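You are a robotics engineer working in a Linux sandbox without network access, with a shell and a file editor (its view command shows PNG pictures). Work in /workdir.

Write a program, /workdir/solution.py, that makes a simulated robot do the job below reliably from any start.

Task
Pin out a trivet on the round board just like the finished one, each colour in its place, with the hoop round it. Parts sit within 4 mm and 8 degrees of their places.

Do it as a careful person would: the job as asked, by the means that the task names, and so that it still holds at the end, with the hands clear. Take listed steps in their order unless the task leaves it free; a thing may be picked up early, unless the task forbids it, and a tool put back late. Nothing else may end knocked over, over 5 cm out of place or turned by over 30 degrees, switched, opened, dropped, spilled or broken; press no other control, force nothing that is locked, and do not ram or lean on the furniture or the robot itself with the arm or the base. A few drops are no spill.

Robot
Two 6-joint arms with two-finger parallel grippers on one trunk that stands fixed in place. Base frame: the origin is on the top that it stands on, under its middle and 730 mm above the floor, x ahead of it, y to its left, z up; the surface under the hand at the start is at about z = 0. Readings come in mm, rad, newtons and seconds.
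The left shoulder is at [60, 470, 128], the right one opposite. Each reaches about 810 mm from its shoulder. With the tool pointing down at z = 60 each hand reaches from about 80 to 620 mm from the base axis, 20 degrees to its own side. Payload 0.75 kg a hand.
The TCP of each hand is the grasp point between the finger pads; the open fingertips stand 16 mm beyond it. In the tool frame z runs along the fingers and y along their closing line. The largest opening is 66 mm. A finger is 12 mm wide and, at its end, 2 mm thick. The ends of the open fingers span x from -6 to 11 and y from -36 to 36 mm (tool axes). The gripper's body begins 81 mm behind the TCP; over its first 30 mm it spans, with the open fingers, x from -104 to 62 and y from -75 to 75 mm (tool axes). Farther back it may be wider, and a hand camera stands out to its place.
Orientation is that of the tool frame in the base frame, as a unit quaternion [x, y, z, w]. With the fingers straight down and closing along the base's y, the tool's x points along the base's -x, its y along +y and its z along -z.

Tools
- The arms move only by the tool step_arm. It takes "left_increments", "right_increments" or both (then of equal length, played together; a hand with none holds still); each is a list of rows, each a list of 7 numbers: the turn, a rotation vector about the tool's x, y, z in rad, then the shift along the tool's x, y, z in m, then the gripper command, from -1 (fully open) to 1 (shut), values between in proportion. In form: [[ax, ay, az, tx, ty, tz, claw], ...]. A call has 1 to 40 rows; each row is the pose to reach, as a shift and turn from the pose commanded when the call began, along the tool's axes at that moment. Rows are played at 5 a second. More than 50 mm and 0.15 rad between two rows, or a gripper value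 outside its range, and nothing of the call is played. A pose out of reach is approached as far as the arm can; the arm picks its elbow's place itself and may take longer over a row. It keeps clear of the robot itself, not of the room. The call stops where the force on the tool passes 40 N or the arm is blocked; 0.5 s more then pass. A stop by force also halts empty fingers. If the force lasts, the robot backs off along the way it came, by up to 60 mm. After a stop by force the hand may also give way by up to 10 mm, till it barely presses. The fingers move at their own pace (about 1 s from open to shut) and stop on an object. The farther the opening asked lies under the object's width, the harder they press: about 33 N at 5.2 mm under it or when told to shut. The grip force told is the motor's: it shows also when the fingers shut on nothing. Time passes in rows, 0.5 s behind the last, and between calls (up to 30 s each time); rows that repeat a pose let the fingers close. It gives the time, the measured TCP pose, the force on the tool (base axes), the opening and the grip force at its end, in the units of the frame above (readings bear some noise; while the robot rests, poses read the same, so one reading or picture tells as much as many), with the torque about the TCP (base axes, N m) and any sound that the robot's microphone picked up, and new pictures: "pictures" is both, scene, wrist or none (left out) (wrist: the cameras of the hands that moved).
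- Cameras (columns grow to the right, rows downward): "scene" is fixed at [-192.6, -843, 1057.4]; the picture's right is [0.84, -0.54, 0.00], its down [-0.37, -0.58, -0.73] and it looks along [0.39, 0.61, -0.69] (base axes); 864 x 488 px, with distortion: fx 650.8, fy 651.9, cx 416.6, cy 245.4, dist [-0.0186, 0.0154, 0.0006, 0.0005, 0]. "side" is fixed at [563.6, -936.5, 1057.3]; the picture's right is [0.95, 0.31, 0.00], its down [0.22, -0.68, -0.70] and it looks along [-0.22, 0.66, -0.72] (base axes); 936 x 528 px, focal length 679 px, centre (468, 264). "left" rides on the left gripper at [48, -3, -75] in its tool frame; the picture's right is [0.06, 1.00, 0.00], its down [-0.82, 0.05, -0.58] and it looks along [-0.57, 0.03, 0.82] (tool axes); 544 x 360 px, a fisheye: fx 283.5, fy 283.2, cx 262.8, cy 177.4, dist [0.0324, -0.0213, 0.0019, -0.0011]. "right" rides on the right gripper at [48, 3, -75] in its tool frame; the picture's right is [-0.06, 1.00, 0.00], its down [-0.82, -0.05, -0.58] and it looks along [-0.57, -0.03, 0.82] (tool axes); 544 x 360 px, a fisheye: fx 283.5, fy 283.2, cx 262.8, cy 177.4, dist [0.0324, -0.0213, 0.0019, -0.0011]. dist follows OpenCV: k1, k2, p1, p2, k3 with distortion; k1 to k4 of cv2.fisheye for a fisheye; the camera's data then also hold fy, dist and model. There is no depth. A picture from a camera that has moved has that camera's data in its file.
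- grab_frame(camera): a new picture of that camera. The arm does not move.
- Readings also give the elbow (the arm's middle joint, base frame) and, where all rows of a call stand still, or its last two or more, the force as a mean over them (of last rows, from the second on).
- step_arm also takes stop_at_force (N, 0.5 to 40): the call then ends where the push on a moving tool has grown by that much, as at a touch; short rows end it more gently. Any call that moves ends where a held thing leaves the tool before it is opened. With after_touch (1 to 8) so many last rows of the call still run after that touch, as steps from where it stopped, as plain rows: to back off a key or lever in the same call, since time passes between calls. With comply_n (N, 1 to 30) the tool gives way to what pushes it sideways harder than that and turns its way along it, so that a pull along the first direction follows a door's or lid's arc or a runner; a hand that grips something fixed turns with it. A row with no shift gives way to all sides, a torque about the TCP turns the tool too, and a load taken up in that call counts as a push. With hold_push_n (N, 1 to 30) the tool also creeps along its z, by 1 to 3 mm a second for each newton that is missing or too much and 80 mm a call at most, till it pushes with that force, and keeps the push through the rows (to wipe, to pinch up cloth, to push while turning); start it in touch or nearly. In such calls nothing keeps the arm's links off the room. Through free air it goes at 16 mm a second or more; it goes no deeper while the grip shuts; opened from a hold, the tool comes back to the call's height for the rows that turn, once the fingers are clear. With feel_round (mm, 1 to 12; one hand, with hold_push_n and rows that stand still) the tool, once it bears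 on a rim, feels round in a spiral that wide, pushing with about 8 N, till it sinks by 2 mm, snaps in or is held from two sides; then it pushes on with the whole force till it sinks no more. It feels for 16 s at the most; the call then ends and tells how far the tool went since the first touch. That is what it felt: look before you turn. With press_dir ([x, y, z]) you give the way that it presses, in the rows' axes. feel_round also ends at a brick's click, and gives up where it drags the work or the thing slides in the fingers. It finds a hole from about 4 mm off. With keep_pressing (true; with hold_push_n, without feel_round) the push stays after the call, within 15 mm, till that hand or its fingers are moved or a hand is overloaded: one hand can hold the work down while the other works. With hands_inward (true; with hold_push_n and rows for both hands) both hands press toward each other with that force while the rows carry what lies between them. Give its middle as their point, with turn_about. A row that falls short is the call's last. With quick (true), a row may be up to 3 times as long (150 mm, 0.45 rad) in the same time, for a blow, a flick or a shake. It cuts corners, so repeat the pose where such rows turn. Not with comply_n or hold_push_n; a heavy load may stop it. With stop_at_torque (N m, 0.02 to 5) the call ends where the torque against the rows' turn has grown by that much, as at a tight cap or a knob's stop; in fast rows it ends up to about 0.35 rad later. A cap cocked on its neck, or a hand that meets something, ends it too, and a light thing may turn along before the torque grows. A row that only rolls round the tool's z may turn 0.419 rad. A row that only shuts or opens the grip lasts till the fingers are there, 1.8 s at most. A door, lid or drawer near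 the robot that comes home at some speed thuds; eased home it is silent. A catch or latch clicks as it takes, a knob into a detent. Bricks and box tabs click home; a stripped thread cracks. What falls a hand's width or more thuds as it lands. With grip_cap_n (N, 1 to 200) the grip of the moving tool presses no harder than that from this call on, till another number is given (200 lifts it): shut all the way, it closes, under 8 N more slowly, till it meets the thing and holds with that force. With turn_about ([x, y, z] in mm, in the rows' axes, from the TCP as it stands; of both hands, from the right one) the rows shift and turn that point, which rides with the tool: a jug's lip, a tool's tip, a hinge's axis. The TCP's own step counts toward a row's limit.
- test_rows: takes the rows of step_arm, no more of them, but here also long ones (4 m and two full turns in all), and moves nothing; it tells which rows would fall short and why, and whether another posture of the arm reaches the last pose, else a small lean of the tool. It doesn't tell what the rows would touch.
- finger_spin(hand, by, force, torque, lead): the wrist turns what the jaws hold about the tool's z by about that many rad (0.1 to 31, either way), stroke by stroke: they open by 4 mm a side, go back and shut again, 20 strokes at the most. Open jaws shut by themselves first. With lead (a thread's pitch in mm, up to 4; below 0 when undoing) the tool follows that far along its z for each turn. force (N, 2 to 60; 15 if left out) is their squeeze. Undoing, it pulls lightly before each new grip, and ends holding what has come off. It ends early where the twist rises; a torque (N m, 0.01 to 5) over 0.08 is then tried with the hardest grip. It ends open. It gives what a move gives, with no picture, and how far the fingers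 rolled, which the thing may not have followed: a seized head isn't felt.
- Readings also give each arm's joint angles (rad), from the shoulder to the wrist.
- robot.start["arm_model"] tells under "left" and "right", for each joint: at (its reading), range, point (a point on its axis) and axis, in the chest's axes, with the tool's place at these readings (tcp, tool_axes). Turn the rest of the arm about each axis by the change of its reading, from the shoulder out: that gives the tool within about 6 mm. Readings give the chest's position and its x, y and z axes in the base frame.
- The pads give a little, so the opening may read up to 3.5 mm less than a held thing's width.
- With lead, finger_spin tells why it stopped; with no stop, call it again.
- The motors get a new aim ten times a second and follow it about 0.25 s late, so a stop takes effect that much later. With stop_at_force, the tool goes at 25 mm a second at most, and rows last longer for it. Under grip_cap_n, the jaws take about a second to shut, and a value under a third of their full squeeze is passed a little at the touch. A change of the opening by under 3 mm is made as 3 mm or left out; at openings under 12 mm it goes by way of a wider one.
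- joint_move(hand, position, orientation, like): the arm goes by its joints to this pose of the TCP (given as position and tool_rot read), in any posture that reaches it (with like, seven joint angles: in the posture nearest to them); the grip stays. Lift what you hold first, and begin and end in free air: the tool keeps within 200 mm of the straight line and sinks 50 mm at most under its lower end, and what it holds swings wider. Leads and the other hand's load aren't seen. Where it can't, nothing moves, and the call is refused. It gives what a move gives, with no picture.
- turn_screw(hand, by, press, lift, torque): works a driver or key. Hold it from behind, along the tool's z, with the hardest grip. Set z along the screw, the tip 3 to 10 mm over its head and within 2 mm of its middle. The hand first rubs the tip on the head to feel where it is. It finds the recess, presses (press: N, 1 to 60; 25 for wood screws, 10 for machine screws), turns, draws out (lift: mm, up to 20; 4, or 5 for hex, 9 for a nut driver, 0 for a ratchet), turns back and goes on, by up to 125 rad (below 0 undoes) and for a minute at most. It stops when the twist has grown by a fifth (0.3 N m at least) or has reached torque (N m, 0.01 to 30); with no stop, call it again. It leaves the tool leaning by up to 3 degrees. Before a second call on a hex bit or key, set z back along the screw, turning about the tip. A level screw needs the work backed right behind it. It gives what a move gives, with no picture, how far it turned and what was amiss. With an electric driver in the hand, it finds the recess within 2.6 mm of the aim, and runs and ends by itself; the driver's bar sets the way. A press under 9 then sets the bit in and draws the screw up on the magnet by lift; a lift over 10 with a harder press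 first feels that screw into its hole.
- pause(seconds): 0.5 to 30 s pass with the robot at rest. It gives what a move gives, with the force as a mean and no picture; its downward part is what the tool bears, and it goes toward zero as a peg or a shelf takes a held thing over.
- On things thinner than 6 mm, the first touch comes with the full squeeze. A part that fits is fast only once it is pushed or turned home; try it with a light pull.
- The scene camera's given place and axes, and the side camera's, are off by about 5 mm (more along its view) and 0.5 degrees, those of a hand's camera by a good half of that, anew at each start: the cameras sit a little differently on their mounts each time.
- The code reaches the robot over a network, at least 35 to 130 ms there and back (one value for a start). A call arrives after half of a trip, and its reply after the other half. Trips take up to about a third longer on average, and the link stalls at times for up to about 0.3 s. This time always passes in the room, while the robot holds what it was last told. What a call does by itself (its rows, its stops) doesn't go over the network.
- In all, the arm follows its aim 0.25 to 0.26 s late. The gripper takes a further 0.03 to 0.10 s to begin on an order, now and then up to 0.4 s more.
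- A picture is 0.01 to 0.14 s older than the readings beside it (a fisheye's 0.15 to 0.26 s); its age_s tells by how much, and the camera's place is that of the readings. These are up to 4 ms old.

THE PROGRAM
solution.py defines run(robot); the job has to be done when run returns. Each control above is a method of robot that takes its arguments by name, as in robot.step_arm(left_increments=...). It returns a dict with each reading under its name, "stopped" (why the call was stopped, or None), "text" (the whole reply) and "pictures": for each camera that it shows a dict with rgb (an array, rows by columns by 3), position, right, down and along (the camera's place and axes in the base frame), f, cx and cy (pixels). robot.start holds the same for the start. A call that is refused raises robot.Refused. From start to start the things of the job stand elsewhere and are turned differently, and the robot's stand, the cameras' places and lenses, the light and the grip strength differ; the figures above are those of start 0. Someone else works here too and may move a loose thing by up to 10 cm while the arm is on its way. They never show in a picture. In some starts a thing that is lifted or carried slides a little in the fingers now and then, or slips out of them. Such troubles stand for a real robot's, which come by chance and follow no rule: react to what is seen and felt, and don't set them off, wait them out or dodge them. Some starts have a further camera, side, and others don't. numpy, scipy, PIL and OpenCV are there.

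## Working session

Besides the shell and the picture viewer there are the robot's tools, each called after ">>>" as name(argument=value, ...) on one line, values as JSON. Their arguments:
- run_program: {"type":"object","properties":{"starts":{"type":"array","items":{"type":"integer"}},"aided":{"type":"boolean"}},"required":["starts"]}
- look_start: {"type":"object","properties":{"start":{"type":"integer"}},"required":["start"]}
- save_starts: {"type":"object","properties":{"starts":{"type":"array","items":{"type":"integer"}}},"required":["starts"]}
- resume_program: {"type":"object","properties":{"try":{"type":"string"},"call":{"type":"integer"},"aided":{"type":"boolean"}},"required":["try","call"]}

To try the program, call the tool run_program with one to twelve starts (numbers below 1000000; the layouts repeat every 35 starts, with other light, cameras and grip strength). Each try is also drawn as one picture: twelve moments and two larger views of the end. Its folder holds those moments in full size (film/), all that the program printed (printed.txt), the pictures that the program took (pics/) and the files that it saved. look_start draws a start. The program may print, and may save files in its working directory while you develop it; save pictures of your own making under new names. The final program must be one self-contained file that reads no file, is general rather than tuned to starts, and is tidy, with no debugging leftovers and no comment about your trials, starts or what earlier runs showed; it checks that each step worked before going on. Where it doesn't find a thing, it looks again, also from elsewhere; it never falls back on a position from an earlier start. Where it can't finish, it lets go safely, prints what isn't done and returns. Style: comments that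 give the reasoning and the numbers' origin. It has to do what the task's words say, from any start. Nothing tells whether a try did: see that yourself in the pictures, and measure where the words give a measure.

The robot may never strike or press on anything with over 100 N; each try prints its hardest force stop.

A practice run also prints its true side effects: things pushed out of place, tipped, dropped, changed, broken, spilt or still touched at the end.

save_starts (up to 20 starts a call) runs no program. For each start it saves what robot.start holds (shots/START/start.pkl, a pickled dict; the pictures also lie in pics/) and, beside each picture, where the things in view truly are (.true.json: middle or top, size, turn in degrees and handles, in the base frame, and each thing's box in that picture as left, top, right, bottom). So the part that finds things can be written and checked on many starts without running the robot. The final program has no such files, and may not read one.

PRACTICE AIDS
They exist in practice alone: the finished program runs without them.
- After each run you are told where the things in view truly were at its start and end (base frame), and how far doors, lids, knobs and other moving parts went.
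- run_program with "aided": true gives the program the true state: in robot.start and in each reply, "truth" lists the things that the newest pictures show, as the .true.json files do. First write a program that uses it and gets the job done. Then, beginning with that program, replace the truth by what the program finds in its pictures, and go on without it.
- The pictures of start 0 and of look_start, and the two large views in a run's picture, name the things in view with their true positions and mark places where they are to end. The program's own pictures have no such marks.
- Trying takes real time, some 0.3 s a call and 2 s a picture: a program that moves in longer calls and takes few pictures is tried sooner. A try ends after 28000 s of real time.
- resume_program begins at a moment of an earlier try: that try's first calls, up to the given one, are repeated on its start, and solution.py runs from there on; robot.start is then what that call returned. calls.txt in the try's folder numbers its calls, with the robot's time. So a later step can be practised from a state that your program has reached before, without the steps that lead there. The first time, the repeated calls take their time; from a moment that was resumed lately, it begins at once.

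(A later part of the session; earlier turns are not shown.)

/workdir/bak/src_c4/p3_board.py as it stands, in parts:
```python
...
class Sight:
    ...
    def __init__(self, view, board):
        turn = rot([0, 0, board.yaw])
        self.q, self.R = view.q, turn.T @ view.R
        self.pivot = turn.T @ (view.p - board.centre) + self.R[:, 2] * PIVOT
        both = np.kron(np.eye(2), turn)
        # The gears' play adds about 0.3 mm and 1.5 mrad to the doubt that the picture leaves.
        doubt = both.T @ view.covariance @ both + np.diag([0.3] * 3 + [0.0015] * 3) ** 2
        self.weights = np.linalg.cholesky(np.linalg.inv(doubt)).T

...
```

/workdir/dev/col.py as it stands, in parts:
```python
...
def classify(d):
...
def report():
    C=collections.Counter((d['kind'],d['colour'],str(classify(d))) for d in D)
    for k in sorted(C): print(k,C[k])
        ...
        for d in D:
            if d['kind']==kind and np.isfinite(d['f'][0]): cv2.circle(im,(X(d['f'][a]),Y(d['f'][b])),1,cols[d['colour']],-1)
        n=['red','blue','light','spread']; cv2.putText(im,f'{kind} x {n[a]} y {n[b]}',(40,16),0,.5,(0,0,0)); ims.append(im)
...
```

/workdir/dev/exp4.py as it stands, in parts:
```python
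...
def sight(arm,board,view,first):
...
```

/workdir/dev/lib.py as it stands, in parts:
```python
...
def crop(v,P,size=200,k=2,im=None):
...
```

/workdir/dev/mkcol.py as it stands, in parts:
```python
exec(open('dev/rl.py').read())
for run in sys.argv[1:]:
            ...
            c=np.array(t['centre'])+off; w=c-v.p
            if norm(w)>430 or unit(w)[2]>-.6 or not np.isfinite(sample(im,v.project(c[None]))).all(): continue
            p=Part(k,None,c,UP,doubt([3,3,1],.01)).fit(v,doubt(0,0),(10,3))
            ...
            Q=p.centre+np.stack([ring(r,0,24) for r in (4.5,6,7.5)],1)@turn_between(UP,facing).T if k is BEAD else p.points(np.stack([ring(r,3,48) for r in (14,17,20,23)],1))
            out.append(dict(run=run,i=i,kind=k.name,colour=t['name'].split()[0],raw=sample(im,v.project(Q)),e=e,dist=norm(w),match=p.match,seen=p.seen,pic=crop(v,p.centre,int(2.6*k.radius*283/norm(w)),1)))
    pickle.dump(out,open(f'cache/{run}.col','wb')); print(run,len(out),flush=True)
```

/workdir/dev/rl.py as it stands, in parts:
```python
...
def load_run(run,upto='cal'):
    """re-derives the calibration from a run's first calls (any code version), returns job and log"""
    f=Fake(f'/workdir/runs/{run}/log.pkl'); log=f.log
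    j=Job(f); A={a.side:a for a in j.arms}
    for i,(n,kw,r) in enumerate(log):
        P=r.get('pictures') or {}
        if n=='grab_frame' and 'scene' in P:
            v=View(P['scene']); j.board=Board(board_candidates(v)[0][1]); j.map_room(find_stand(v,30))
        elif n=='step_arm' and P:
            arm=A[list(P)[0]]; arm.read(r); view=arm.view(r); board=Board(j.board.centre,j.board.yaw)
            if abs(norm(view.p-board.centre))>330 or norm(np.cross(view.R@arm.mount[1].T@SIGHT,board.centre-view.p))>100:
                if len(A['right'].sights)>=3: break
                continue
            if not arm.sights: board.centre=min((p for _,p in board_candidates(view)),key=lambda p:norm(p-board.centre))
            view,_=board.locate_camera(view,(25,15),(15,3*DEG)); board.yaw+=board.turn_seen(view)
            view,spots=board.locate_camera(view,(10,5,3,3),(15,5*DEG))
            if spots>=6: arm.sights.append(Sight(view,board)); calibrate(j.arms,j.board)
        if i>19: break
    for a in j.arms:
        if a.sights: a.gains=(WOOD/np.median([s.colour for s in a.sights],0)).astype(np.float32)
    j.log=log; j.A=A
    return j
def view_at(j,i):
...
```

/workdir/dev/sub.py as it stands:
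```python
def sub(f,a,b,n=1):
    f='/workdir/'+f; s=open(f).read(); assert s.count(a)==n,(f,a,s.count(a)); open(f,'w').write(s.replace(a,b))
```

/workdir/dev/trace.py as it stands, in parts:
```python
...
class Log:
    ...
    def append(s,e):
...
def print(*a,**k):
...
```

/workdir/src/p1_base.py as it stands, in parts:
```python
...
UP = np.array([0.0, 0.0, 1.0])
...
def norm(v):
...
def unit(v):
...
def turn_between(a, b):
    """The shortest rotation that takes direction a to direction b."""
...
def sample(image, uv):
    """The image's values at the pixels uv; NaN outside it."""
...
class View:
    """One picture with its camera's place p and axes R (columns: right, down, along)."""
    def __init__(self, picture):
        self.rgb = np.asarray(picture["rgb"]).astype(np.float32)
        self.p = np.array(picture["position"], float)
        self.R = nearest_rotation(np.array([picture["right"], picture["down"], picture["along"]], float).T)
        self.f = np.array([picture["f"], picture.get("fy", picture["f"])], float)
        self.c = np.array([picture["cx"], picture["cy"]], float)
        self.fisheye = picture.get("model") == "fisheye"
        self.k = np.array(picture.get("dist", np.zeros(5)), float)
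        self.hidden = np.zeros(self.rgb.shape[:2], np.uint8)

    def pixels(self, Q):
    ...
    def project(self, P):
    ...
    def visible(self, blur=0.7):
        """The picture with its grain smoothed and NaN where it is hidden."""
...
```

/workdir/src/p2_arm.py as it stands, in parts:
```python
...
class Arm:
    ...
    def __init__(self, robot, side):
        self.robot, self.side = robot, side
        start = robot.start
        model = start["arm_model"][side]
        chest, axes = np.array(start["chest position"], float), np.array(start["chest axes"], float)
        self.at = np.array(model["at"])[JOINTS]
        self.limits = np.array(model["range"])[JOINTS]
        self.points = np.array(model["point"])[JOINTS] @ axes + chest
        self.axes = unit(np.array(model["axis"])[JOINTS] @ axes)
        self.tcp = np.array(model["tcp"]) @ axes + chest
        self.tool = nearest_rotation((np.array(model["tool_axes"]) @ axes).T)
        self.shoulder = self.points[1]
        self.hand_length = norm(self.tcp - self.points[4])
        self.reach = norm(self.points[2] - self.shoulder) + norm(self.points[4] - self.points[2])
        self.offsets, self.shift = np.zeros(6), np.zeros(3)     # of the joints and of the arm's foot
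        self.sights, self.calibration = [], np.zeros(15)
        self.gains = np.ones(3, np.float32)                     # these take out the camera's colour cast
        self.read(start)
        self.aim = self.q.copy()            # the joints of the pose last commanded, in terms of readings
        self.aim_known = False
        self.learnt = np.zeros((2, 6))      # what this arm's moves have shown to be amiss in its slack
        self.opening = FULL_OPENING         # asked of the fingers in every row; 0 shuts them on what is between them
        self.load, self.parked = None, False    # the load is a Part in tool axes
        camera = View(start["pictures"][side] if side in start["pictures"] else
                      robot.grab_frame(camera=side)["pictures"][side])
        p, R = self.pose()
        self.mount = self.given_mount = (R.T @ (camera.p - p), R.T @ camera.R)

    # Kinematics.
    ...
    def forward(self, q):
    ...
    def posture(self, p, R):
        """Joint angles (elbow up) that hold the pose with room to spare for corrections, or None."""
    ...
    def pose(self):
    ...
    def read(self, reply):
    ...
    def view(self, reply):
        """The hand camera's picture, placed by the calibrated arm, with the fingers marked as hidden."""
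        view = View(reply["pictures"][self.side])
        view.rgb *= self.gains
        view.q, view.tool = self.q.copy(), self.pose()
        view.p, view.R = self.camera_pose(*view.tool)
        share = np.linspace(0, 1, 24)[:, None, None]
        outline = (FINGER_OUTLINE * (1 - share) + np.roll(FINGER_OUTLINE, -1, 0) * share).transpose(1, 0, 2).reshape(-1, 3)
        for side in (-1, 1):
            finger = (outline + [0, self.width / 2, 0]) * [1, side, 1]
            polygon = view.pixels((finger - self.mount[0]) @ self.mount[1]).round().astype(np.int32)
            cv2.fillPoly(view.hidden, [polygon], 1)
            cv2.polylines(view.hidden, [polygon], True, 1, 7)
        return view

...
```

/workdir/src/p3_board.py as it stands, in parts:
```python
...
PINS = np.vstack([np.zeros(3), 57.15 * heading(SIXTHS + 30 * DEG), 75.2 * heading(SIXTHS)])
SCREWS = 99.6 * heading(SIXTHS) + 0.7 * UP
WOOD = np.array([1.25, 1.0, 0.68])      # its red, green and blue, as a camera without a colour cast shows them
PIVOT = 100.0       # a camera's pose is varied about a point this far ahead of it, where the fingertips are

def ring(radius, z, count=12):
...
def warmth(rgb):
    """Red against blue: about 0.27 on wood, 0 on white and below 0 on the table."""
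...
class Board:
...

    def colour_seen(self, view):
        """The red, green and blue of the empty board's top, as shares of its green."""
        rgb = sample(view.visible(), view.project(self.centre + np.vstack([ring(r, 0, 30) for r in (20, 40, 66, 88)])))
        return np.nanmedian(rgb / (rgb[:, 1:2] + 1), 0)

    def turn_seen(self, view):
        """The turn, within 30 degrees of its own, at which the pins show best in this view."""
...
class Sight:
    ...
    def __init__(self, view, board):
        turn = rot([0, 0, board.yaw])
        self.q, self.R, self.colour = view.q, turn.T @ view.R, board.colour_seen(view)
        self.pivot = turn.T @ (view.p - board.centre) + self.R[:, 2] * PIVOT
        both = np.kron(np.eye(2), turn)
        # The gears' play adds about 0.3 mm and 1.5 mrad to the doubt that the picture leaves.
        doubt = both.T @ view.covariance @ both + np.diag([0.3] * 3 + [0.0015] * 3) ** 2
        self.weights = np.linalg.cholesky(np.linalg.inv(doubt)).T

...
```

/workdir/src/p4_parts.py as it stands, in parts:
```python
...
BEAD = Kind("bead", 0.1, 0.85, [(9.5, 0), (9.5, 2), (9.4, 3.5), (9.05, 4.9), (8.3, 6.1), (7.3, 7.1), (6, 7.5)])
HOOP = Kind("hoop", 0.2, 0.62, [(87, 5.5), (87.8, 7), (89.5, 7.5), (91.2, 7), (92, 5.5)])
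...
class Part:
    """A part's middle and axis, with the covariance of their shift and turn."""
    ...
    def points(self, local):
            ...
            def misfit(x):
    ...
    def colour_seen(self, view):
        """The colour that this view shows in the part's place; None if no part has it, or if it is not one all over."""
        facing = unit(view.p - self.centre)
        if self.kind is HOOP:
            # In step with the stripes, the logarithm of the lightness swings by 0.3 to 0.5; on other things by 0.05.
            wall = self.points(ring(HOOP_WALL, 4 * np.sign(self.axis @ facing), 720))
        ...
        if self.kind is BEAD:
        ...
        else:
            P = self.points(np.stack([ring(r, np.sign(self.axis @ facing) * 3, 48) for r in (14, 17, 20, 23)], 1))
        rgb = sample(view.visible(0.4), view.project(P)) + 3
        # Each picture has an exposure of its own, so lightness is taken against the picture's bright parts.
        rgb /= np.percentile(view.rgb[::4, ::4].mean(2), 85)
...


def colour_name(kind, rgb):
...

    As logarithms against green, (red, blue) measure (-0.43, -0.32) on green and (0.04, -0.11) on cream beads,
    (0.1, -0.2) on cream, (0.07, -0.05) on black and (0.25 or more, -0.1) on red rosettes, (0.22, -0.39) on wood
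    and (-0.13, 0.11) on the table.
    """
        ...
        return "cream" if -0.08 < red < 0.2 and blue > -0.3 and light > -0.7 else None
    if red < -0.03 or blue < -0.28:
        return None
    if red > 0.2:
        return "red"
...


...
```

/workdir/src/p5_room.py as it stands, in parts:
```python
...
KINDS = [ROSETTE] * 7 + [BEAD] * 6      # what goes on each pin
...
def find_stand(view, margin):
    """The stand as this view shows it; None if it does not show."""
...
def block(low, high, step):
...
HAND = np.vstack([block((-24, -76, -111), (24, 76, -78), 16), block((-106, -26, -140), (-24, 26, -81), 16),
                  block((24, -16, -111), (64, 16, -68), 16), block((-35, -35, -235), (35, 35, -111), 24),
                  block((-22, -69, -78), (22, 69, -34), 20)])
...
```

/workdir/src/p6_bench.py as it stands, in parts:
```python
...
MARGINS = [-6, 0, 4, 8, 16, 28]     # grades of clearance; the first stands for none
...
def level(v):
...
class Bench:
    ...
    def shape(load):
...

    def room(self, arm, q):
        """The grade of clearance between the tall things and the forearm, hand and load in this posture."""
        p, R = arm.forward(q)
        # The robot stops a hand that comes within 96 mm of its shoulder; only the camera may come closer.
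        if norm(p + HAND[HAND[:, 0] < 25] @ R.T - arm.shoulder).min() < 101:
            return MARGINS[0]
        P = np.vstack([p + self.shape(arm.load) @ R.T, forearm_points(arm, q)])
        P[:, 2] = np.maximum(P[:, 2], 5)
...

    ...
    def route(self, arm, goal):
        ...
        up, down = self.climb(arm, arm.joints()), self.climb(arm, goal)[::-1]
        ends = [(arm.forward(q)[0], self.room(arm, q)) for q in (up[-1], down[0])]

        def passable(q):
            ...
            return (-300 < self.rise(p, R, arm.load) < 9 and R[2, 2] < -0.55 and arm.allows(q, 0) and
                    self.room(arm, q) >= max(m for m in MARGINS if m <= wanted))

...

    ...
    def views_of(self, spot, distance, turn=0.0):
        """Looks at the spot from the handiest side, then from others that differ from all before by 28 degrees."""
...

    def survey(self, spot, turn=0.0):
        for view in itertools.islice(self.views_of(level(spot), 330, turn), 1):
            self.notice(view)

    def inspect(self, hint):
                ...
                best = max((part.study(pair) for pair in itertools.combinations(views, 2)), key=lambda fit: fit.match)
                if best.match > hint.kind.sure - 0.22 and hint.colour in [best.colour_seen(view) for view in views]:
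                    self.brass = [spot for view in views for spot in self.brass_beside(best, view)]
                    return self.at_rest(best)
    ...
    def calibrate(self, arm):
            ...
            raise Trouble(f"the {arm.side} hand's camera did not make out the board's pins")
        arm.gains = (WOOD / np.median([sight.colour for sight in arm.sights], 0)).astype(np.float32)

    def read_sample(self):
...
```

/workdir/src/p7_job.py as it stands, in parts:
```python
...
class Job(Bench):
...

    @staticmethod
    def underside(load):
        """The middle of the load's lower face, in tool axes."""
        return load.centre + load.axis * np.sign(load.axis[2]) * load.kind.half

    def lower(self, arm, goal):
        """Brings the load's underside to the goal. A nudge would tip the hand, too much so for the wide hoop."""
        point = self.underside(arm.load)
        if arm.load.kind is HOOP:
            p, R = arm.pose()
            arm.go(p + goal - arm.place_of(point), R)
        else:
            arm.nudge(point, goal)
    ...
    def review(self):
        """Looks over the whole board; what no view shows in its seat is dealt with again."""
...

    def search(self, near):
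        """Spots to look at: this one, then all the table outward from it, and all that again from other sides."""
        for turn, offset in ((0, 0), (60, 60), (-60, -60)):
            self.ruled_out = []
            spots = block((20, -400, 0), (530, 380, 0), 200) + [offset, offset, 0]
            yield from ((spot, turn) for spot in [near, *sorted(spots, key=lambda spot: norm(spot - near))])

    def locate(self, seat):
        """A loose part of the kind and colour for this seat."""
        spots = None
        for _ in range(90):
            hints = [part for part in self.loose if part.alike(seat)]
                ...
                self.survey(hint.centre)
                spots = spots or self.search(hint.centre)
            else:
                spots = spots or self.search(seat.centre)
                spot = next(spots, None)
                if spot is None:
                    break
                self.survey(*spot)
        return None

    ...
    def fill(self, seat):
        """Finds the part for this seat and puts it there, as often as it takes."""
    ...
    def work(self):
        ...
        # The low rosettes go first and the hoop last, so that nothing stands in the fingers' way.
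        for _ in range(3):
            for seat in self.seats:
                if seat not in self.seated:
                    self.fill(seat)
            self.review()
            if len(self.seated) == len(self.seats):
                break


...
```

```bash
cd /workdir && python - <<'E'
exec(open('dev/sub.py').read())
sub('src/p2_arm.py','''        self.gains = np.ones(3, np.float32)                     # these take out the camera's colour cast
''','')
sub('src/p2_arm.py','''        camera = View(start["pictures"][side] if side in start["pictures"] else
                      robot.grab_frame(camera=side)["pictures"][side])
        p, R = self.pose()
        self.mount = self.given_mount = (R.T @ (camera.p - p), R.T @ camera.R)
''','''        reply = start if side in start["pictures"] else robot.grab_frame(camera=side)
        camera, (p, R) = View(reply["pictures"][side]), self.pose()
        self.mount = self.given_mount = (R.T @ (camera.p - p), R.T @ camera.R)
        # The fingers are a neutral black, so their tint is the light's and the camera's; the gains take it out.
        self.gains = np.ones(3, np.float32)
        fingers = camera.rgb[cv2.erode(self.view(reply).hidden, np.ones((15, 15), np.uint8)) > 0]
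        tint = fingers[fingers.sum(1) <= max(250, np.median(fingers.sum(1)))].mean(0)
        self.gains = tint[1] / tint
''')
sub('src/p3_board.py','''WOOD = np.array([1.25, 1.0, 0.68])      # its red, green and blue, as a camera without a colour cast shows them
''','')
sub('src/p3_board.py','''    def colour_seen(self, view):
        """The red, green and blue of the empty board's top, as shares of its green."""
        rgb = sample(view.visible(), view.project(self.centre + np.vstack([ring(r, 0, 30) for r in (20, 40, 66, 88)])))
        return np.nanmedian(rgb / (rgb[:, 1:2] + 1), 0)

''','')
sub('src/p3_board.py','self.q, self.R, self.colour = view.q, turn.T @ view.R, board.colour_seen(view)','self.q, self.R = view.q, turn.T @ view.R')
sub('src/p6_bench.py','''        arm.gains = (WOOD / np.median([sight.colour for sight in arm.sights], 0)).astype(np.float32)
''','')
sub('dev/rl.py','''    for a in j.arms:
        if a.sights: a.gains=(WOOD/np.median([s.colour for s in a.sights],0)).astype(np.float32)
''','')
sub('dev/mkcol.py',"norm(w)>430 or unit(w)[2]>-.6","norm(w)>520 or unit(w)[2]>-.6")
E
mkdir -p cache/old && mv cache/*.col cache/old/
R=$(ls runs | grep -E '^01[234]'); A=$(echo "$R" | awk 'NR%2'); B=$(echo "$R" | awk 'NR%2==0')
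(time (OMP_NUM_THREADS=1 python dev/mkcol.py $A > /tmp/a.txt 2>&1 & OMP_NUM_THREADS=1 python dev/mkcol.py $B > /tmp/b.txt 2>&1; wait)) 2>&1 | grep real; cat /tmp/a.txt /tmp/b.txt | tr '\n' ' '; python dev/col.py
```

```text
real	1m16.255s
012_start0 213 012_start23 424 013_start114 284 013_start187 258 013_start265 237 013_start340 240 013_start41 302 013_start453 211 014_start526 208 014_start528 262 014_start532 213 014_start539 234 014_start541 257 014_start544 226 012_start17 230 012_start4 244 013_start150 236 013_start223 239 013_start301 254 013_start379 249 013_start415 225 013_start78 203 014_start527 217 014_start530 216 014_start536 217 014_start540 205 014_start543 615 014_start547 358 ('bead', 'cream', 'None') 42
('bead', 'cream', 'cream') 1344
('bead', 'green', 'None') 5
('bead', 'green', 'green') 1355
('rosette', 'black', 'None') 2
('rosette', 'black', 'black') 1442
('rosette', 'cream', 'None') 60
('rosette', 'cream', 'cream') 1105
('rosette', 'red', 'None') 3
('rosette', 'red', 'red') 1164
('rosette', 'striped', 'None') 45
('rosette', 'striped', 'cream') 9
('rosette', 'striped', 'striped') 701
```

View /workdir/t.png

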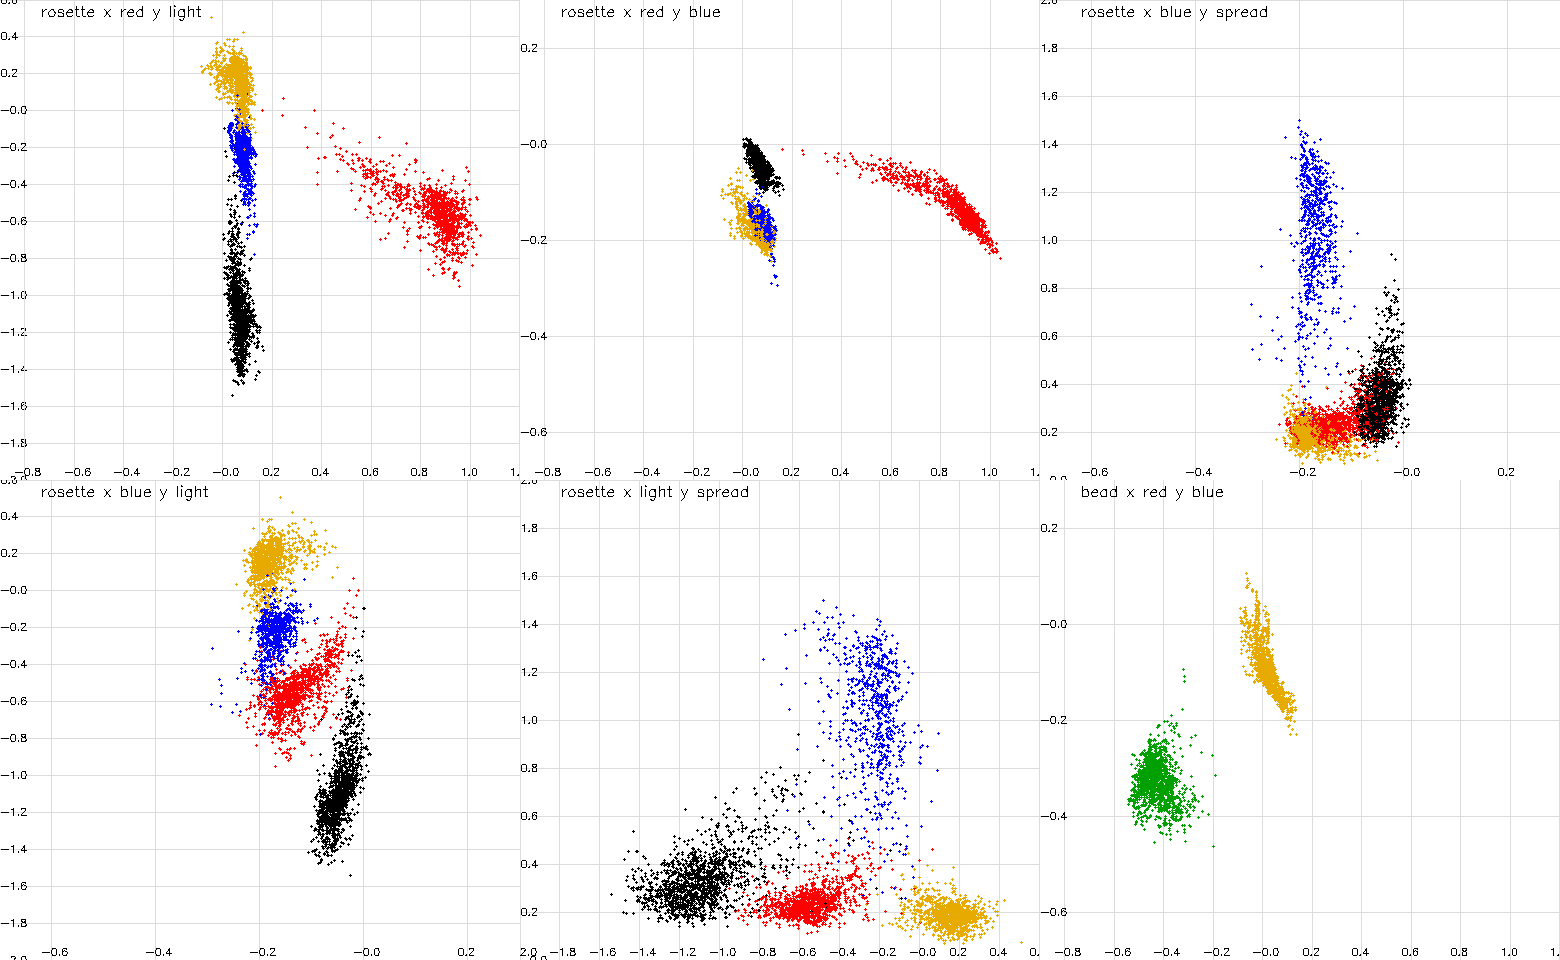

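```bash
cd /workdir && python - <<'E'
exec(open('dev/sub.py').read())
sub('src/p1_base.py','''        self.hidden = np.zeros(self.rgb.shape[:2], np.uint8)
''','''        self.hidden, self.white = np.zeros(self.rgb.shape[:2], np.uint8), 255.0
''')
sub('src/p2_arm.py','''        view.rgb *= self.gains
''','''        view.rgb, view.white = view.rgb * self.gains, view.white * self.gains.min()
''')
sub('src/p4_parts.py','''        rgb = sample(view.visible(0.4), view.project(P)) + 3
''','''        # What is overexposed counts as white, whatever tint the gains have given it.
        rgb = np.minimum(sample(view.visible(0.4), view.project(P)), view.white) + 3
''')
sub('dev/mkcol.py',"raw=sample(im,v.project(Q))","raw=np.minimum(sample(im,v.project(Q)),v.white)")
# add stand views
sub('dev/mkcol.py',"    pickle.dump(out,","""    for i in range(15,32):
        P=j.log[i][2].get('pictures') or {}
        if not('left' in P or 'right' in P): continue
        v=view_at(j,i); w=j.stand.middle-v.p
        if norm(w)>400 or unit(w)@v.R[:,2]<.85: continue
        s=find_stand(v,8)
        if not s: continue
        e=np.percentile(v.rgb[::4,::4].mean(2),85); im=v.visible(.4)
        for k,pin,c in zip(KINDS,PINS,'sbcrbcrcgcgcg'):
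            p=Part(k,None,s.middle+s.R@(pin+UP*(k.half-HOOP.half)),s.R[:,2]); facing=unit(v.p-p.centre)
            Q=p.centre+np.stack([ring(r,0,24) for r in (4.5,6,7.5)],1)@turn_between(UP,facing).T if k is BEAD else p.points(np.stack([ring(r,3,48) for r in (14,17,20,23)],1))
            raw=np.minimum(sample(im,v.project(Q)),v.white)
            if np.isfinite(raw).mean()>.6: out.append(dict(run=run,i=i,kind=k.name,colour=dict(s='striped',b='black',c='cream',r='red',g='green')[c],raw=raw,e=e,dist=norm(w),match=1,seen=1,stand=1,pic=crop(v,p.centre,int(2.6*k.radius*283/norm(w)),1)))
    pickle.dump(out,""")
sub('dev/col.py',"(d['kind'],d['colour'],str(classify(d))) for d in D)","('stand' in d,d['kind'],d['colour'],str(classify(d))) for d in D)")
sub('dev/col.py',"(X(d['f'][a]),Y(d['f'][b])),1,cols[d['colour']],-1)","(X(d['f'][a]),Y(d['f'][b])),*((4,cols[d['colour']],1) if 'stand' in d else (1,cols[d['colour']],-1)))")
E
rm cache/*.col
R=$(ls runs | grep -E '^01[234]'); A=$(echo "$R" | awk 'NR%2'); B=$(echo "$R" | awk 'NR%2==0')
(time (OMP_NUM_THREADS=1 python dev/mkcol.py $A > /tmp/a.txt 2>&1 & OMP_NUM_THREADS=1 python dev/mkcol.py $B > /tmp/b.txt 2>&1; wait)) 2>&1 | grep real; tail -n 3 /tmp/a.txt; python dev/col.py
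```

```text
real	1m23.594s
014_start539 273
014_start541 283
014_start544 264
(False, 'bead', 'cream', 'None') 30
(False, 'bead', 'cream', 'cream') 1356
(False, 'bead', 'green', 'None') 5
(False, 'bead', 'green', 'green') 1355
(False, 'rosette', 'black', 'None') 2
(False, 'rosette', 'black', 'black') 1442
(False, 'rosette', 'cream', 'None') 15
(False, 'rosette', 'cream', 'cream') 1150
(False, 'rosette', 'red', 'None') 3
(False, 'rosette', 'red', 'red') 1164
(False, 'rosette', 'striped', 'None') 46
(False, 'rosette', 'striped', 'cream') 9
(False, 'rosette', 'striped', 'striped') 700
(True, 'bead', 'cream', 'None') 18
(True, 'bead', 'cream', 'cream') 279
(True, 'bead', 'green', 'None') 2
(True, 'bead', 'green', 'green') 304
(True, 'rosette', 'black', 'black') 202
(True, 'rosette', 'cream', 'None') 7
(True, 'rosette', 'cream', 'cream') 198
(True, 'rosette', 'red', 'red') 202
(True, 'rosette', 'striped', 'None') 4
(True, 'rosette', 'striped', 'striped') 99
```

View /workdir/t.png

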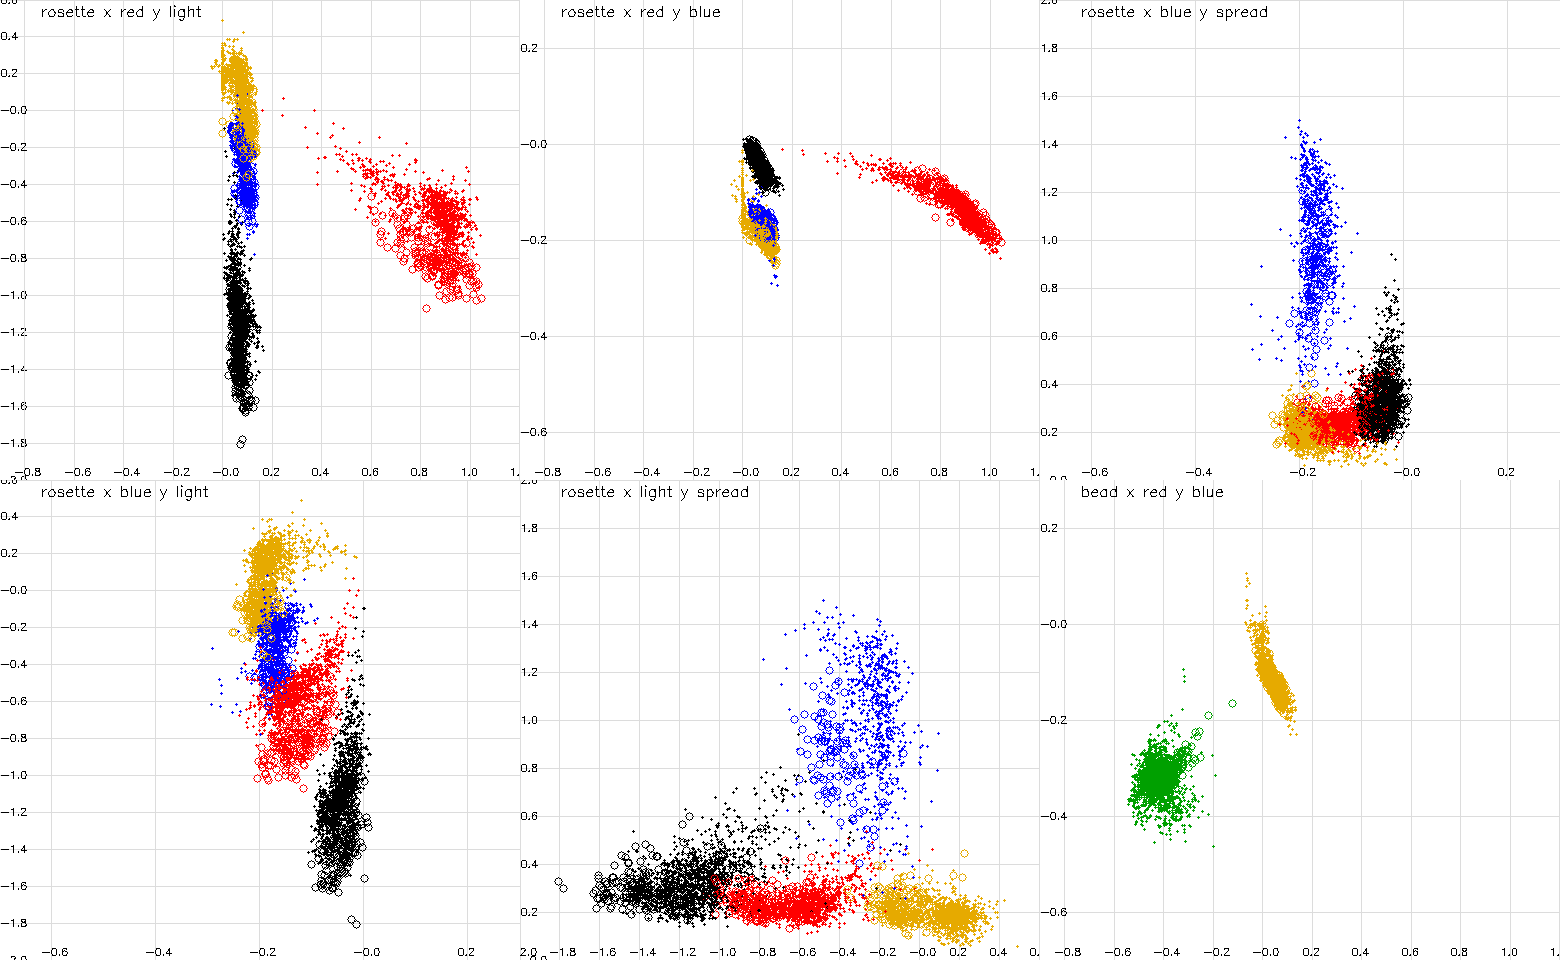

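```bash
cd /workdir && grep -n -B8 -A3 "robot's body" runs/014_start526/trace.txt | cut -c1-210 | head -60; cat dev/m9.py; cat dev/plan_test.py
```

```text
238- 297    770   insert True
239- 300    777    shows cream bead [-0.2  0.1  0.3] t2 m0.89 s1.00 cream [true cream [242.0, -25.0, 26.0] t0]
240- 300    777 DONE cream bead [true cream [242.0, -25.0, 26.0] t0]
241- 300    777 FILL green bead [322.4 -23.   25.5]
242- 301    782    notice gB[65,-340,9]0.97
243- 302    790    notice gB[65,-339,9]0.93
244- 302    790   inspect [  65.1 -339.1    9.5] -> green bead [  63.5 -339.3    7.7] t0 m0.94 [true green [58.0, -339.0, 8.0] t0]
245- 302    790   grasp right hold [ 3.  0. 11.] tilt -12 turn 5 direct
246: 303    793    STOP None [('right hand out of reach, approached as far as the arm can', "row 10 (row 10: the arm would meet the robot's body; short by 1.0 mm and 0.052 rad)")]
247- 303    793   TROUBLE Trying again for the green bead: the right arm was stopped: it fell short.
248- 307    811    notice gB[65,-340,9]0.98
249- 308    819    notice gB[65,-339,9]0.95
250- 308    819   inspect [  63.5 -339.3    7.7] -> green bead [  63.5 -339.5    7.7] t0 m0.96 [true green [58.0, -339.0, 8.0] t0]
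251- 308    819   grasp right hold [ 3.  0. 11.] tilt -12 turn 3 direct
252: 309    823    STOP None [('right hand out of reach, approached as far as the arm can', "row 10 (row 10: the arm would meet the robot's body; short by 2.0 mm and 0.07 rad)")]
253- 309    823   TROUBLE Trying again for the green bead: the right arm was stopped: it fell short.
254- 313    841    notice gB[65,-340,9]0.97
255- 314    848    notice gB[65,-339,9]0.95
256- 314    848   inspect [  63.5 -339.5    7.7] -> green bead [  63.4 -339.3    7.7] t0 m0.96 [true green [58.0, -339.0, 8.0] t0]
257- 314    848   grasp right hold [ 3.  0. 11.] tilt -12 turn 3 direct
258: 315    853    STOP None [('right hand out of reach, approached as far as the arm can', "row 10 (row 10: the arm would meet the robot's body; short by 1.0 mm and 0.07 rad)")]
259- 315    853   TROUBLE Trying again for the green bead: the right arm was stopped: it fell short.
260- 319    871    notice gB[65,-340,9]0.96
261- 320    879    notice gB[65,-339,10]0.92
exec(open('dev/rl.py').read())
from replay import read_log
out=[]
for run in sorted(glob.glob('runs/014_*')):
    f=Fake(run+'/log.pkl'); j=Job(f); A={a.side:a for a in j.arms}
    for i,(n,kw,r) in enumerate(f.log):
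        if n!='step_arm' or 'refused' in r: continue
        side=[k for k in kw if 'incr' in k][0].split('_')[0]; a=A[side]; a.read(r)
        bad=any('reach' in k for k in r)
        p,R,pts,ax=a.frames(a.q); P=p+HAND@R.T
        rad=norm(level(P-a.shoulder)); low=P[:,2]<200
        u=unit(pts[2]-pts[1]); t=np.clip((P-pts[1])@u,0,norm(pts[2]-pts[1])); dup=norm(P-pts[1]-t[:,None]*u)
        cam=p+R@[48,0,-75]
        if bad or (low.any() and rad[low].min()<112): out.append((rad[low].min(),f"{'BAD' if bad else 'ok '} {run[-8:]} {i} q{a.q} rad {rad[low].min():.0f} at z {P[low][rad[low].argmin(),2]:.0f} sh {norm(P-a.shoulder).min():.0f} upper {dup.min():.0f} cam r{norm(level(cam-a.shoulder)):.0f} z{cam[2]:.0f}"))
seen=set()
for r,s in sorted(out):
    k=(s[:12],round(r/3))
    if k not in seen or 'BAD' in s: print(s)
    seen.add(k)
exec(open('dev/lib.py').read())
class FR:
    class Refused(Exception): pass
def setup(n):
    r=FR(); r.start=pickle.load(open(f'shots/{n}/start.pkl','rb'))
    T=[]
    for f in glob.glob(f'shots/{n}/pics/*.true.json'):
        for x in json.load(open(f))['things']:
            if not any(y['name']==x['name'] and norm(np.array(x['centre'])-y['centre'])<6 for y in T): T.append(x)
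    j=Job(r); j.rows=0; j.det=0
    for a in j.arms:
        def follow(path,look=False,a=a):
            if path is None: raise Trouble('no route')
            j.rows+=len(path); a.q=path[-1].copy()
        a.follow=follow; a.aim_known=True
    views=[View(r.start['pictures'][c]) for c in('scene','side') if c in r.start['pictures']]
    b=max([board_candidates(v)[0] for v in views],key=lambda s:s[0])[1]
    j.board=Board([min((230,280,330),key=lambda x:abs(x-b[0])),40,18])
    st=[x for x in T if 'finished' in x['name']]
    stand=None
    for v in views: stand=stand or find_stand(v,30)
    if stand is None and st:
        yaw=(st[0]['yaw']+90)*DEG; stand=Stand(np.array(st[0]['centre'])*[1,1,0]-27*heading(yaw)+106*UP,yaw,30)
    j.map_room(stand)
    P=Heights.places(); sh=j.board.centre[0]-280
    j.wood[:]=0
    j.wood[(abs(P[...,0]-200-sh)<17)&(P[...,1]<-85)&(P[...,1]>-360)]=1
    ros=[x for x in T if 'rosette' in x['name'] and x['centre'][1]>0]
    for x in T:
        if x['centre'][1]<-590: continue
        k=ROSETTE if 'rosette' in x['name'] else BEAD if 'bead' in x['name'] else HOOP if 'hoop' in x['name'] else None
        if k:
            c=np.array(x['centre'],float)
            if k is not ROSETTE: c[2]-=.5
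            j.loose.append(Part(k,x['name'].split()[0],c,UP*np.cos(x['tilt']*DEG)+heading(x['yaw']*DEG)*np.sin(x['tilt']*DEG)))
    return j
_fw=find_way; STAT=[]
def find_way(arm,a,b,c):
    t=time.time(); r=_fw(arm,a,b,c)
    if r is None or time.time()-t>.3: STAT.append(f"{len(r) if r else 'X'}/{len(arm.swing(a,b))}:{time.time()-t:.1f}")
    return r
def one(n):
    STAT.clear(); t0=time.time(); j=setup(n); out=[]
    if j.stand is None: print(n,'no stand'); return
    for a in j.arms: j.park(a)
    cal=[]
    for arm in j.arms:
        k=0; outward=-np.sign(arm.shoulder[1])
        for yaw,tilt,roll,d in CALIBRATION_VIEWS:
            R=pointing(bearing(j.board.centre-arm.shoulder)-outward*yaw*DEG,tilt*DEG,roll*DEG); q=arm.posture(j.board.centre-R@SIGHT*d,R)
            if q is None or j.room(arm,q)<16 or not j.route(arm,q): continue
            j.travel(arm,q); k+=1
        cal.append(k)
    ns=0
    for distance,arm,yaw,tilt in itertools.product((260,320,210),j.arms,(0,20,-20,40,-40),(30,15,40)):
        q=j.viewpoint(arm,j.stand.middle+40*j.stand.R[:,2],pointing(j.stand.yaw+yaw*DEG,tilt*DEG),distance)
        ns+= q is not None and bool(j.route(arm,q))
    j.map_room(Stand(j.stand.middle,j.stand.yaw,8))
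    sv=sum(len(list(itertools.islice(j.views_of(np.array([x,y,0.]),330),1))) for y in (-400,-220,-40,150,340) for x in (70,270,470))
    names=dict(s='striped',b='black',c='cream',r='red',g='green')
    j.seats=[Part(k,names[c],p+k.half*UP) for k,c,p in zip(KINDS,'sbcrbcrcgcgcg',j.board.world(PINS))]+[Part(HOOP,'striped',j.board.centre+7.5*UP)]
    for seat in j.seats:
        for attempt in range(3):
            H=[p for p in j.loose if p.alike(seat)]
            if not H: out.append('-'); j.seated.append(seat); break
            part=min(H,key=lambda p:norm(p.centre-seat.centre))
            try:
                nv=len(list(itertools.islice(j.views_of(part.centre,300 if part.kind is HOOP else 175),3)))
                t=time.time(); arm,q,load,direct=j.plan_grasp(part,seat); t=time.time()-t
                pad=load.centre*[1,0,1]; j.travel(arm,arm.shifted(q,pad,HOVER*UP)); arm.q=arm.shifted(q,pad,14*UP); arm.load=load; j.loose.remove(part)
                R=arm.forward(q)[1]; turn=wrap(bearing(np.cross(R[:,1],UP))-bearing(part.centre-arm.shoulder))/DEG
                s=f"{arm.side[0]}{lean_for(load)[0]/DEG:.0f}"+(f"/{turn:.0f}" if abs(turn)>100 else '')+('' if nv==3 else f'v{nv}')+(f'({t:.0f}s)' if t>3 else '')
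                if direct:
                    c,q=j.plan_seating(arm,load,seat,j.obstacles()); j.travel(arm,arm.shifted(q,j.underside(load),24*UP)); arm.load=None; j.seated.append(seat); out.append(s+('!' if c>2.5 else '')); break
                arm.nudge=arm.settle=lambda *a:None; j.check_load=lambda *a:None
                j.set_down(arm,seat); p=load.placed(*arm.pose()); p.centre[2]=p.kind.half; p.axis=UP; j.loose.append(p); arm.load=None
                out.append(s+f'>[{part.centre[0]:.0f},{part.centre[1]:.0f}>{p.centre[0]:.0f},{p.centre[1]:.0f}]')
            except Trouble as e:
                out.append(f'FAIL({e} {part.centre})')
                for a in j.arms: a.load=None
                break
    for a in j.arms: j.park(a)
    print(n,int(j.board.centre[0]),cal,ns,sv,' '.join(out),f'rows {j.rows} {time.time()-t0:.0f}s',' '.join(STAT),flush=True)
if __name__=='__main__':
    for n in map(int,sys.argv[1:]): one(n)
```

```bash
cd /workdir && python - <<'E'
exec(open('dev/sub.py').read())
f='src/p6_bench.py'
sub(f,'''    def room(self, arm, q):
        """The grade of clearance between the tall things and the forearm, hand and load in this posture."""
        p, R = arm.forward(q)
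        # The robot stops a hand that comes within 96 mm of its shoulder; only the camera may come closer.
        if norm(p + HAND[HAND[:, 0] < 25] @ R.T - arm.shoulder).min() < 101:
            return MARGINS[0]
        P =''','''    @staticmethod
    def shoulder_gap(arm, q):
        """The robot stops a hand that comes within 96 mm of its shoulder; only the camera may come closer."""
        p, R = arm.forward(q)
        return norm(p + HAND[HAND[:, 0] < 25] @ R.T - arm.shoulder).min()

    def room(self, arm, q, shoulder_gap=103):
        """The grade of clearance between the tall things and the forearm, hand and load in this posture."""
        if self.shoulder_gap(arm, q) < shoulder_gap:
            return MARGINS[0]
        p, R = arm.forward(q)
        P =''')
sub(f,'''        ends = [(arm.forward(q)[0], self.room(arm, q)) for q in (up[-1], down[0])]
''','''        ends = [(arm.forward(q)[0], self.room(arm, q, 0)) for q in (up[-1], down[0])]
        gap = min(101, *(self.shoulder_gap(arm, q) - 1 for q in (up[-1], down[0])))
''')
sub(f,'''                    self.room(arm, q) >= max(m for m in MARGINS if m <= wanted))''','''                    self.shoulder_gap(arm, q) > gap and self.room(arm, q, 0) >= max(m for m in MARGINS if m <= wanted))''')
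sub(f,'''    def survey(self, spot, turn=0.0):
        for view in itertools.islice(self.views_of(level(spot), 330, turn), 1):''','''    def survey(self, spot, turn=0.0, distance=330):
        for view in itertools.islice(self.views_of(level(spot), distance, turn), 1):''')
sub(f,'''                if best.match > hint.kind.sure - 0.22 and hint.colour in [best.colour_seen(view) for view in views]:
''','''                colours = list(filter(None, map(best.colour_seen, views)))
                if best.match > hint.kind.sure - 0.22 and 2 * colours.count(hint.colour) >= len(colours) > 0:
''')
f='src/p7_job.py'
sub(f,'''    def search(self, near):
        """Spots to look at: this one, then all the table outward from it, and all that again from other sides."""
        for turn, offset in ((0, 0), (60, 60), (-60, -60)):
            self.ruled_out = []
            spots = block((20, -400, 0), (530, 380, 0), 200) + [offset, offset, 0]
            yield from ((spot, turn) for spot in [near, *sorted(spots, key=lambda spot: norm(spot - near))])
''','''    def search(self, kind, near):
        """Looks to take: at this spot, then at all the table outward from it, and all that again from other sides."""
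        for turn, offset in ((0, 0), (60, 60), (-60, -60)):
            self.ruled_out = []
            yield near, turn
            # From afar a blurred striped rosette passes for a cream one, so the parts of that kind get a close look.
            yield from [(part.centre, turn, 175) for part in self.loose if part.kind is kind]
            spots = block((20, -400, 0), (530, 380, 0), 200) + [offset, offset, 0]
            yield from ((spot, turn) for spot in sorted(spots, key=lambda spot: norm(spot - near)))
''')
sub(f,'''        spots = None
        for _ in range(90):''','''        looks = None
        for _ in range(110):''')
sub(f,'''                spots = spots or self.search(hint.centre)
            else:
                spots = spots or self.search(seat.centre)
                spot = next(spots, None)
                if spot is None:
                    break
                self.survey(*spot)
''','''                looks = looks or self.search(seat.kind, hint.centre)
            else:
                looks = looks or self.search(seat.kind, seat.centre)
                look = next(looks, None)
                if look is None:
                    break
                self.survey(*look)
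''')
sub(f,'''        for _ in range(3):
            for seat in self.seats:
                if seat not in self.seated:
                    self.fill(seat)
            self.review()
            if len(self.seated) == len(self.seats):
                break
''','''        for seats in [self.seats[:-1]] * 2 + [self.seats] * 3:
            empty = [seat for seat in seats if seat not in self.seated]
            for seat in empty:
                self.fill(seat)
            if empty:
                self.review()
''')
f='src/p4_parts.py'
sub(f,'''    As logarithms against green, (red, blue) measure (-0.43, -0.32) on green and (0.04, -0.11) on cream beads,
    (0.1, -0.2) on cream, (0.07, -0.05) on black and (0.25 or more, -0.1) on red rosettes, (0.22, -0.39) on wood
    and (-0.13, 0.11) on the table.''','''    As logarithms against green, (red, blue) measure (-0.43, -0.32) on green and (0.04, -0.11) on cream beads,
    (0.08, -0.19) on cream, (0.07, -0.05) on black and (0.9, -0.15) on red rosettes, (0.22, -0.39) on wood
    and (-0.13, 0.11) on the table. Glare takes red down to 0.25, but makes it light as well.''')
sub(f,'''    if red < -0.03 or blue < -0.28:
        return None
    if red > 0.2:''','''    if red < -0.05 or blue < -0.3:
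        return None
    if red > 0.21 - 0.2 * min(light, 0):''')
E
python dev/col.py; python - <<'E'
exec(open('/workdir/dev/rl.py').read())
import os; os.chdir('/workdir')
W=[];Tb=[]
for run in sorted(os.listdir('runs'))[10::2]:
    j=load_run(run)
    for i in range(6,21):
        P=j.log[i][2].get('pictures') or {}
        if not('left' in P or 'right' in P): continue
        v=view_at(j,i); im=np.minimum(v.visible(),v.white)+3
        f=lambda P:(lambda rgb:np.log(np.nanmedian(rgb/rgb[:,1:2],0))[[0,2]])(sample(im,v.project(P)))
        W.append(f(j.board.centre+np.vstack([ring(r,0,30) for r in (20,40,66,88)]))); Tb.append(f(j.board.centre+np.vstack([ring(r,-18,60) for r in (125,140)])))
for n,X in(('wood',W),('table',Tb)): print(n,np.nanpercentile(X,[0,1,10,50,90,99,100],axis=0).T)
E
```

```text
(False, 'bead', 'cream', 'None') 30
(False, 'bead', 'cream', 'cream') 1356
(False, 'bead', 'green', 'None') 5
(False, 'bead', 'green', 'green') 1355
(False, 'rosette', 'black', 'None') 2
(False, 'rosette', 'black', 'black') 1442
(False, 'rosette', 'cream', 'None') 9
(False, 'rosette', 'cream', 'cream') 1156
(False, 'rosette', 'red', 'None') 2
(False, 'rosette', 'red', 'black') 1
(False, 'rosette', 'red', 'red') 1164
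(False, 'rosette', 'striped', 'None') 44
(False, 'rosette', 'striped', 'cream') 9
(False, 'rosette', 'striped', 'striped') 702
(True, 'bead', 'cream', 'None') 18
(True, 'bead', 'cream', 'cream') 279
(True, 'bead', 'green', 'None') 2
(True, 'bead', 'green', 'green') 304
(True, 'rosette', 'black', 'black') 202
(True, 'rosette', 'cream', 'None') 6
(True, 'rosette', 'cream', 'cream') 199
(True, 'rosette', 'red', 'red') 202
(True, 'rosette', 'striped', 'None') 4
(True, 'rosette', 'striped', 'striped') 99Traceback (most recent call last):
  File "<stdin>", line 5, in <module>
  File "<string>", line 5, in load_run
  File "/workdir/dev/replay.py", line 13, in __init__
    s.log=read_log(path); s.start=s.log[0][2]; s.i=0; s.check=check; s.off=None
          ~~~~~~~~^^^^^^
  File "/workdir/dev/replay.py", line 4, in read_log
    f=open(path,'rb'); e=pickle.load(f)
FileNotFoundError: [Errno 2] No such file or directory: '/workdir/runs/009_start20/log.pkl'
```

```bash
cd /workdir && python - <<'E'
exec(open('dev/sub.py').read())
f='src/p4_parts.py'
sub(f,"    if red > 0.21 - 0.2 * min(light, 0):","    if red + blue > 0.12 - 0.15 * min(light, 0):")
sub(f,"Glare takes red down to 0.25, but makes it light as well.","Glare takes the red one to (0.2, 0), but makes it light as well.")
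E
python dev/col.py | grep -v None | awk -F"'" '$4!=$6'; python - <<'E'
exec(open('/workdir/dev/rl.py').read())
import os; os.chdir('/workdir')
W=[];Tb=[]
for run in [r for r in sorted(os.listdir('runs')) if r>='012']:
    j=load_run(run)
    for i in range(6,21):
        P=j.log[i][2].get('pictures') or {}
        if not('left' in P or 'right' in P): continue
        v=view_at(j,i); im=np.minimum(v.visible(),v.white)+3
        f=lambda P:(lambda rgb:np.r_[np.log(np.nanmedian(rgb/rgb[:,1:2],0))[[0,2]],np.nanmedian(warmth(sample(v.visible(),v.project(P))))])(sample(im,v.project(P)))
        W.append(f(j.board.centre+np.vstack([ring(r,0,30) for r in (20,40,66,88)]))); Tb.append(f(j.board.centre+np.vstack([ring(r,-18,60) for r in (125,140)])))
    print(run[4:],[len(a.sights) for a in j.arms],f'{np.sqrt(np.mean([x.misfit(a,j.board)**2 for a in j.arms for x in a.sights])):.2f}',end='; ')
print()
for n,X in(('wood',W),('table',Tb)): print(n,np.nanpercentile(X,[0,1,10,50,90,99,100],axis=0).T)
E
grep -h " cal " runs/01[234]*/trace.txt | awk '{printf "%s %s %s; ", $4,$5,$NF}'
```

```text
(False, 'rosette', 'striped', 'cream') 9
start0 [7, 7] 0.81; start17 [8, 6] 0.98; start23 [7, 6] 0.74; start4 [7, 7] 0.75; start114 [7, 6] 0.78; start150 [7, 6] 0.52; start187 [7, 7] 0.82; start223 [7, 6] 0.53; start265 [7, 7] 0.63; start301 [7, 7] 0.75; start340 [7, 7] 0.74; start379 [7, 7] 0.55; start41 [7, 7] 0.60; start415 [7, 6] 0.68; start453 [8, 6] 0.70; start78 [7, 6] 0.53; start526 [7, 5] 0.73; start527 [7, 5] 0.49; start528 [7, 6] 0.68; start530 [7, 7] 0.96; start532 [8, 6] 0.88; start536 [7, 6] 0.60; start539 [7, 5] 0.63; start540 [7, 7] 0.49; start541 [7, 7] 0.53; start543 [8, 6] 1.18; start544 [7, 7] 0.77; start547 [7, 6] 0.71; 
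wood [[ 0.03  0.06  0.17  0.2   0.23  0.25  0.26]
 [-0.45 -0.44 -0.42 -0.38 -0.33 -0.18 -0.1 ]
 [ 0.04  0.1   0.15  0.18  0.19  0.2   0.21]]
table [[-0.22 -0.22 -0.2  -0.16 -0.09  0.04  0.17]
 [-0.29 -0.07  0.08  0.13  0.15  0.16  0.17]
 [-0.12 -0.12 -0.11 -0.09 -0.06  0.03  0.14]]
left 7 0.43; right 7 1.06; left 8 0.98; right 6 1.03; left 7 0.63; right 6 0.84; left 7 0.74; right 7 0.73; left 7 0.74; right 7 0.79; left 7 0.52; right 6 0.52; left 7 0.51; right 7 1.04; left 7 0.50; right 6 0.51; left 7 0.49; right 7 0.76; left 7 0.79; right 7 0.70; left 7 0.69; right 8 0.76; left 7 0.52; right 7 0.58; left 7 0.57; right 7 0.64; left 7 0.75; right 6 0.60; left 8 0.74; right 6 0.63; left 7 0.57; right 7 0.57; left 7 0.85; right 5 0.54; left 7 0.53; right 5 0.40; left 7 0.45; right 6 0.84; left 7 1.13; right 7 0.73; left 8 0.90; right 7 1.07; left 7 0.47; right 6 0.72; left 7 0.59; right 5 0.77; left 7 0.45; right 7 0.53; left 7 0.44; right 7 0.62; left 8 1.26; right 6 1.10; left 7 0.56; right 7 0.94; left 7 0.61; right 6 0.77; <stdin>:10: RuntimeWarning: All-NaN slice encountered
```

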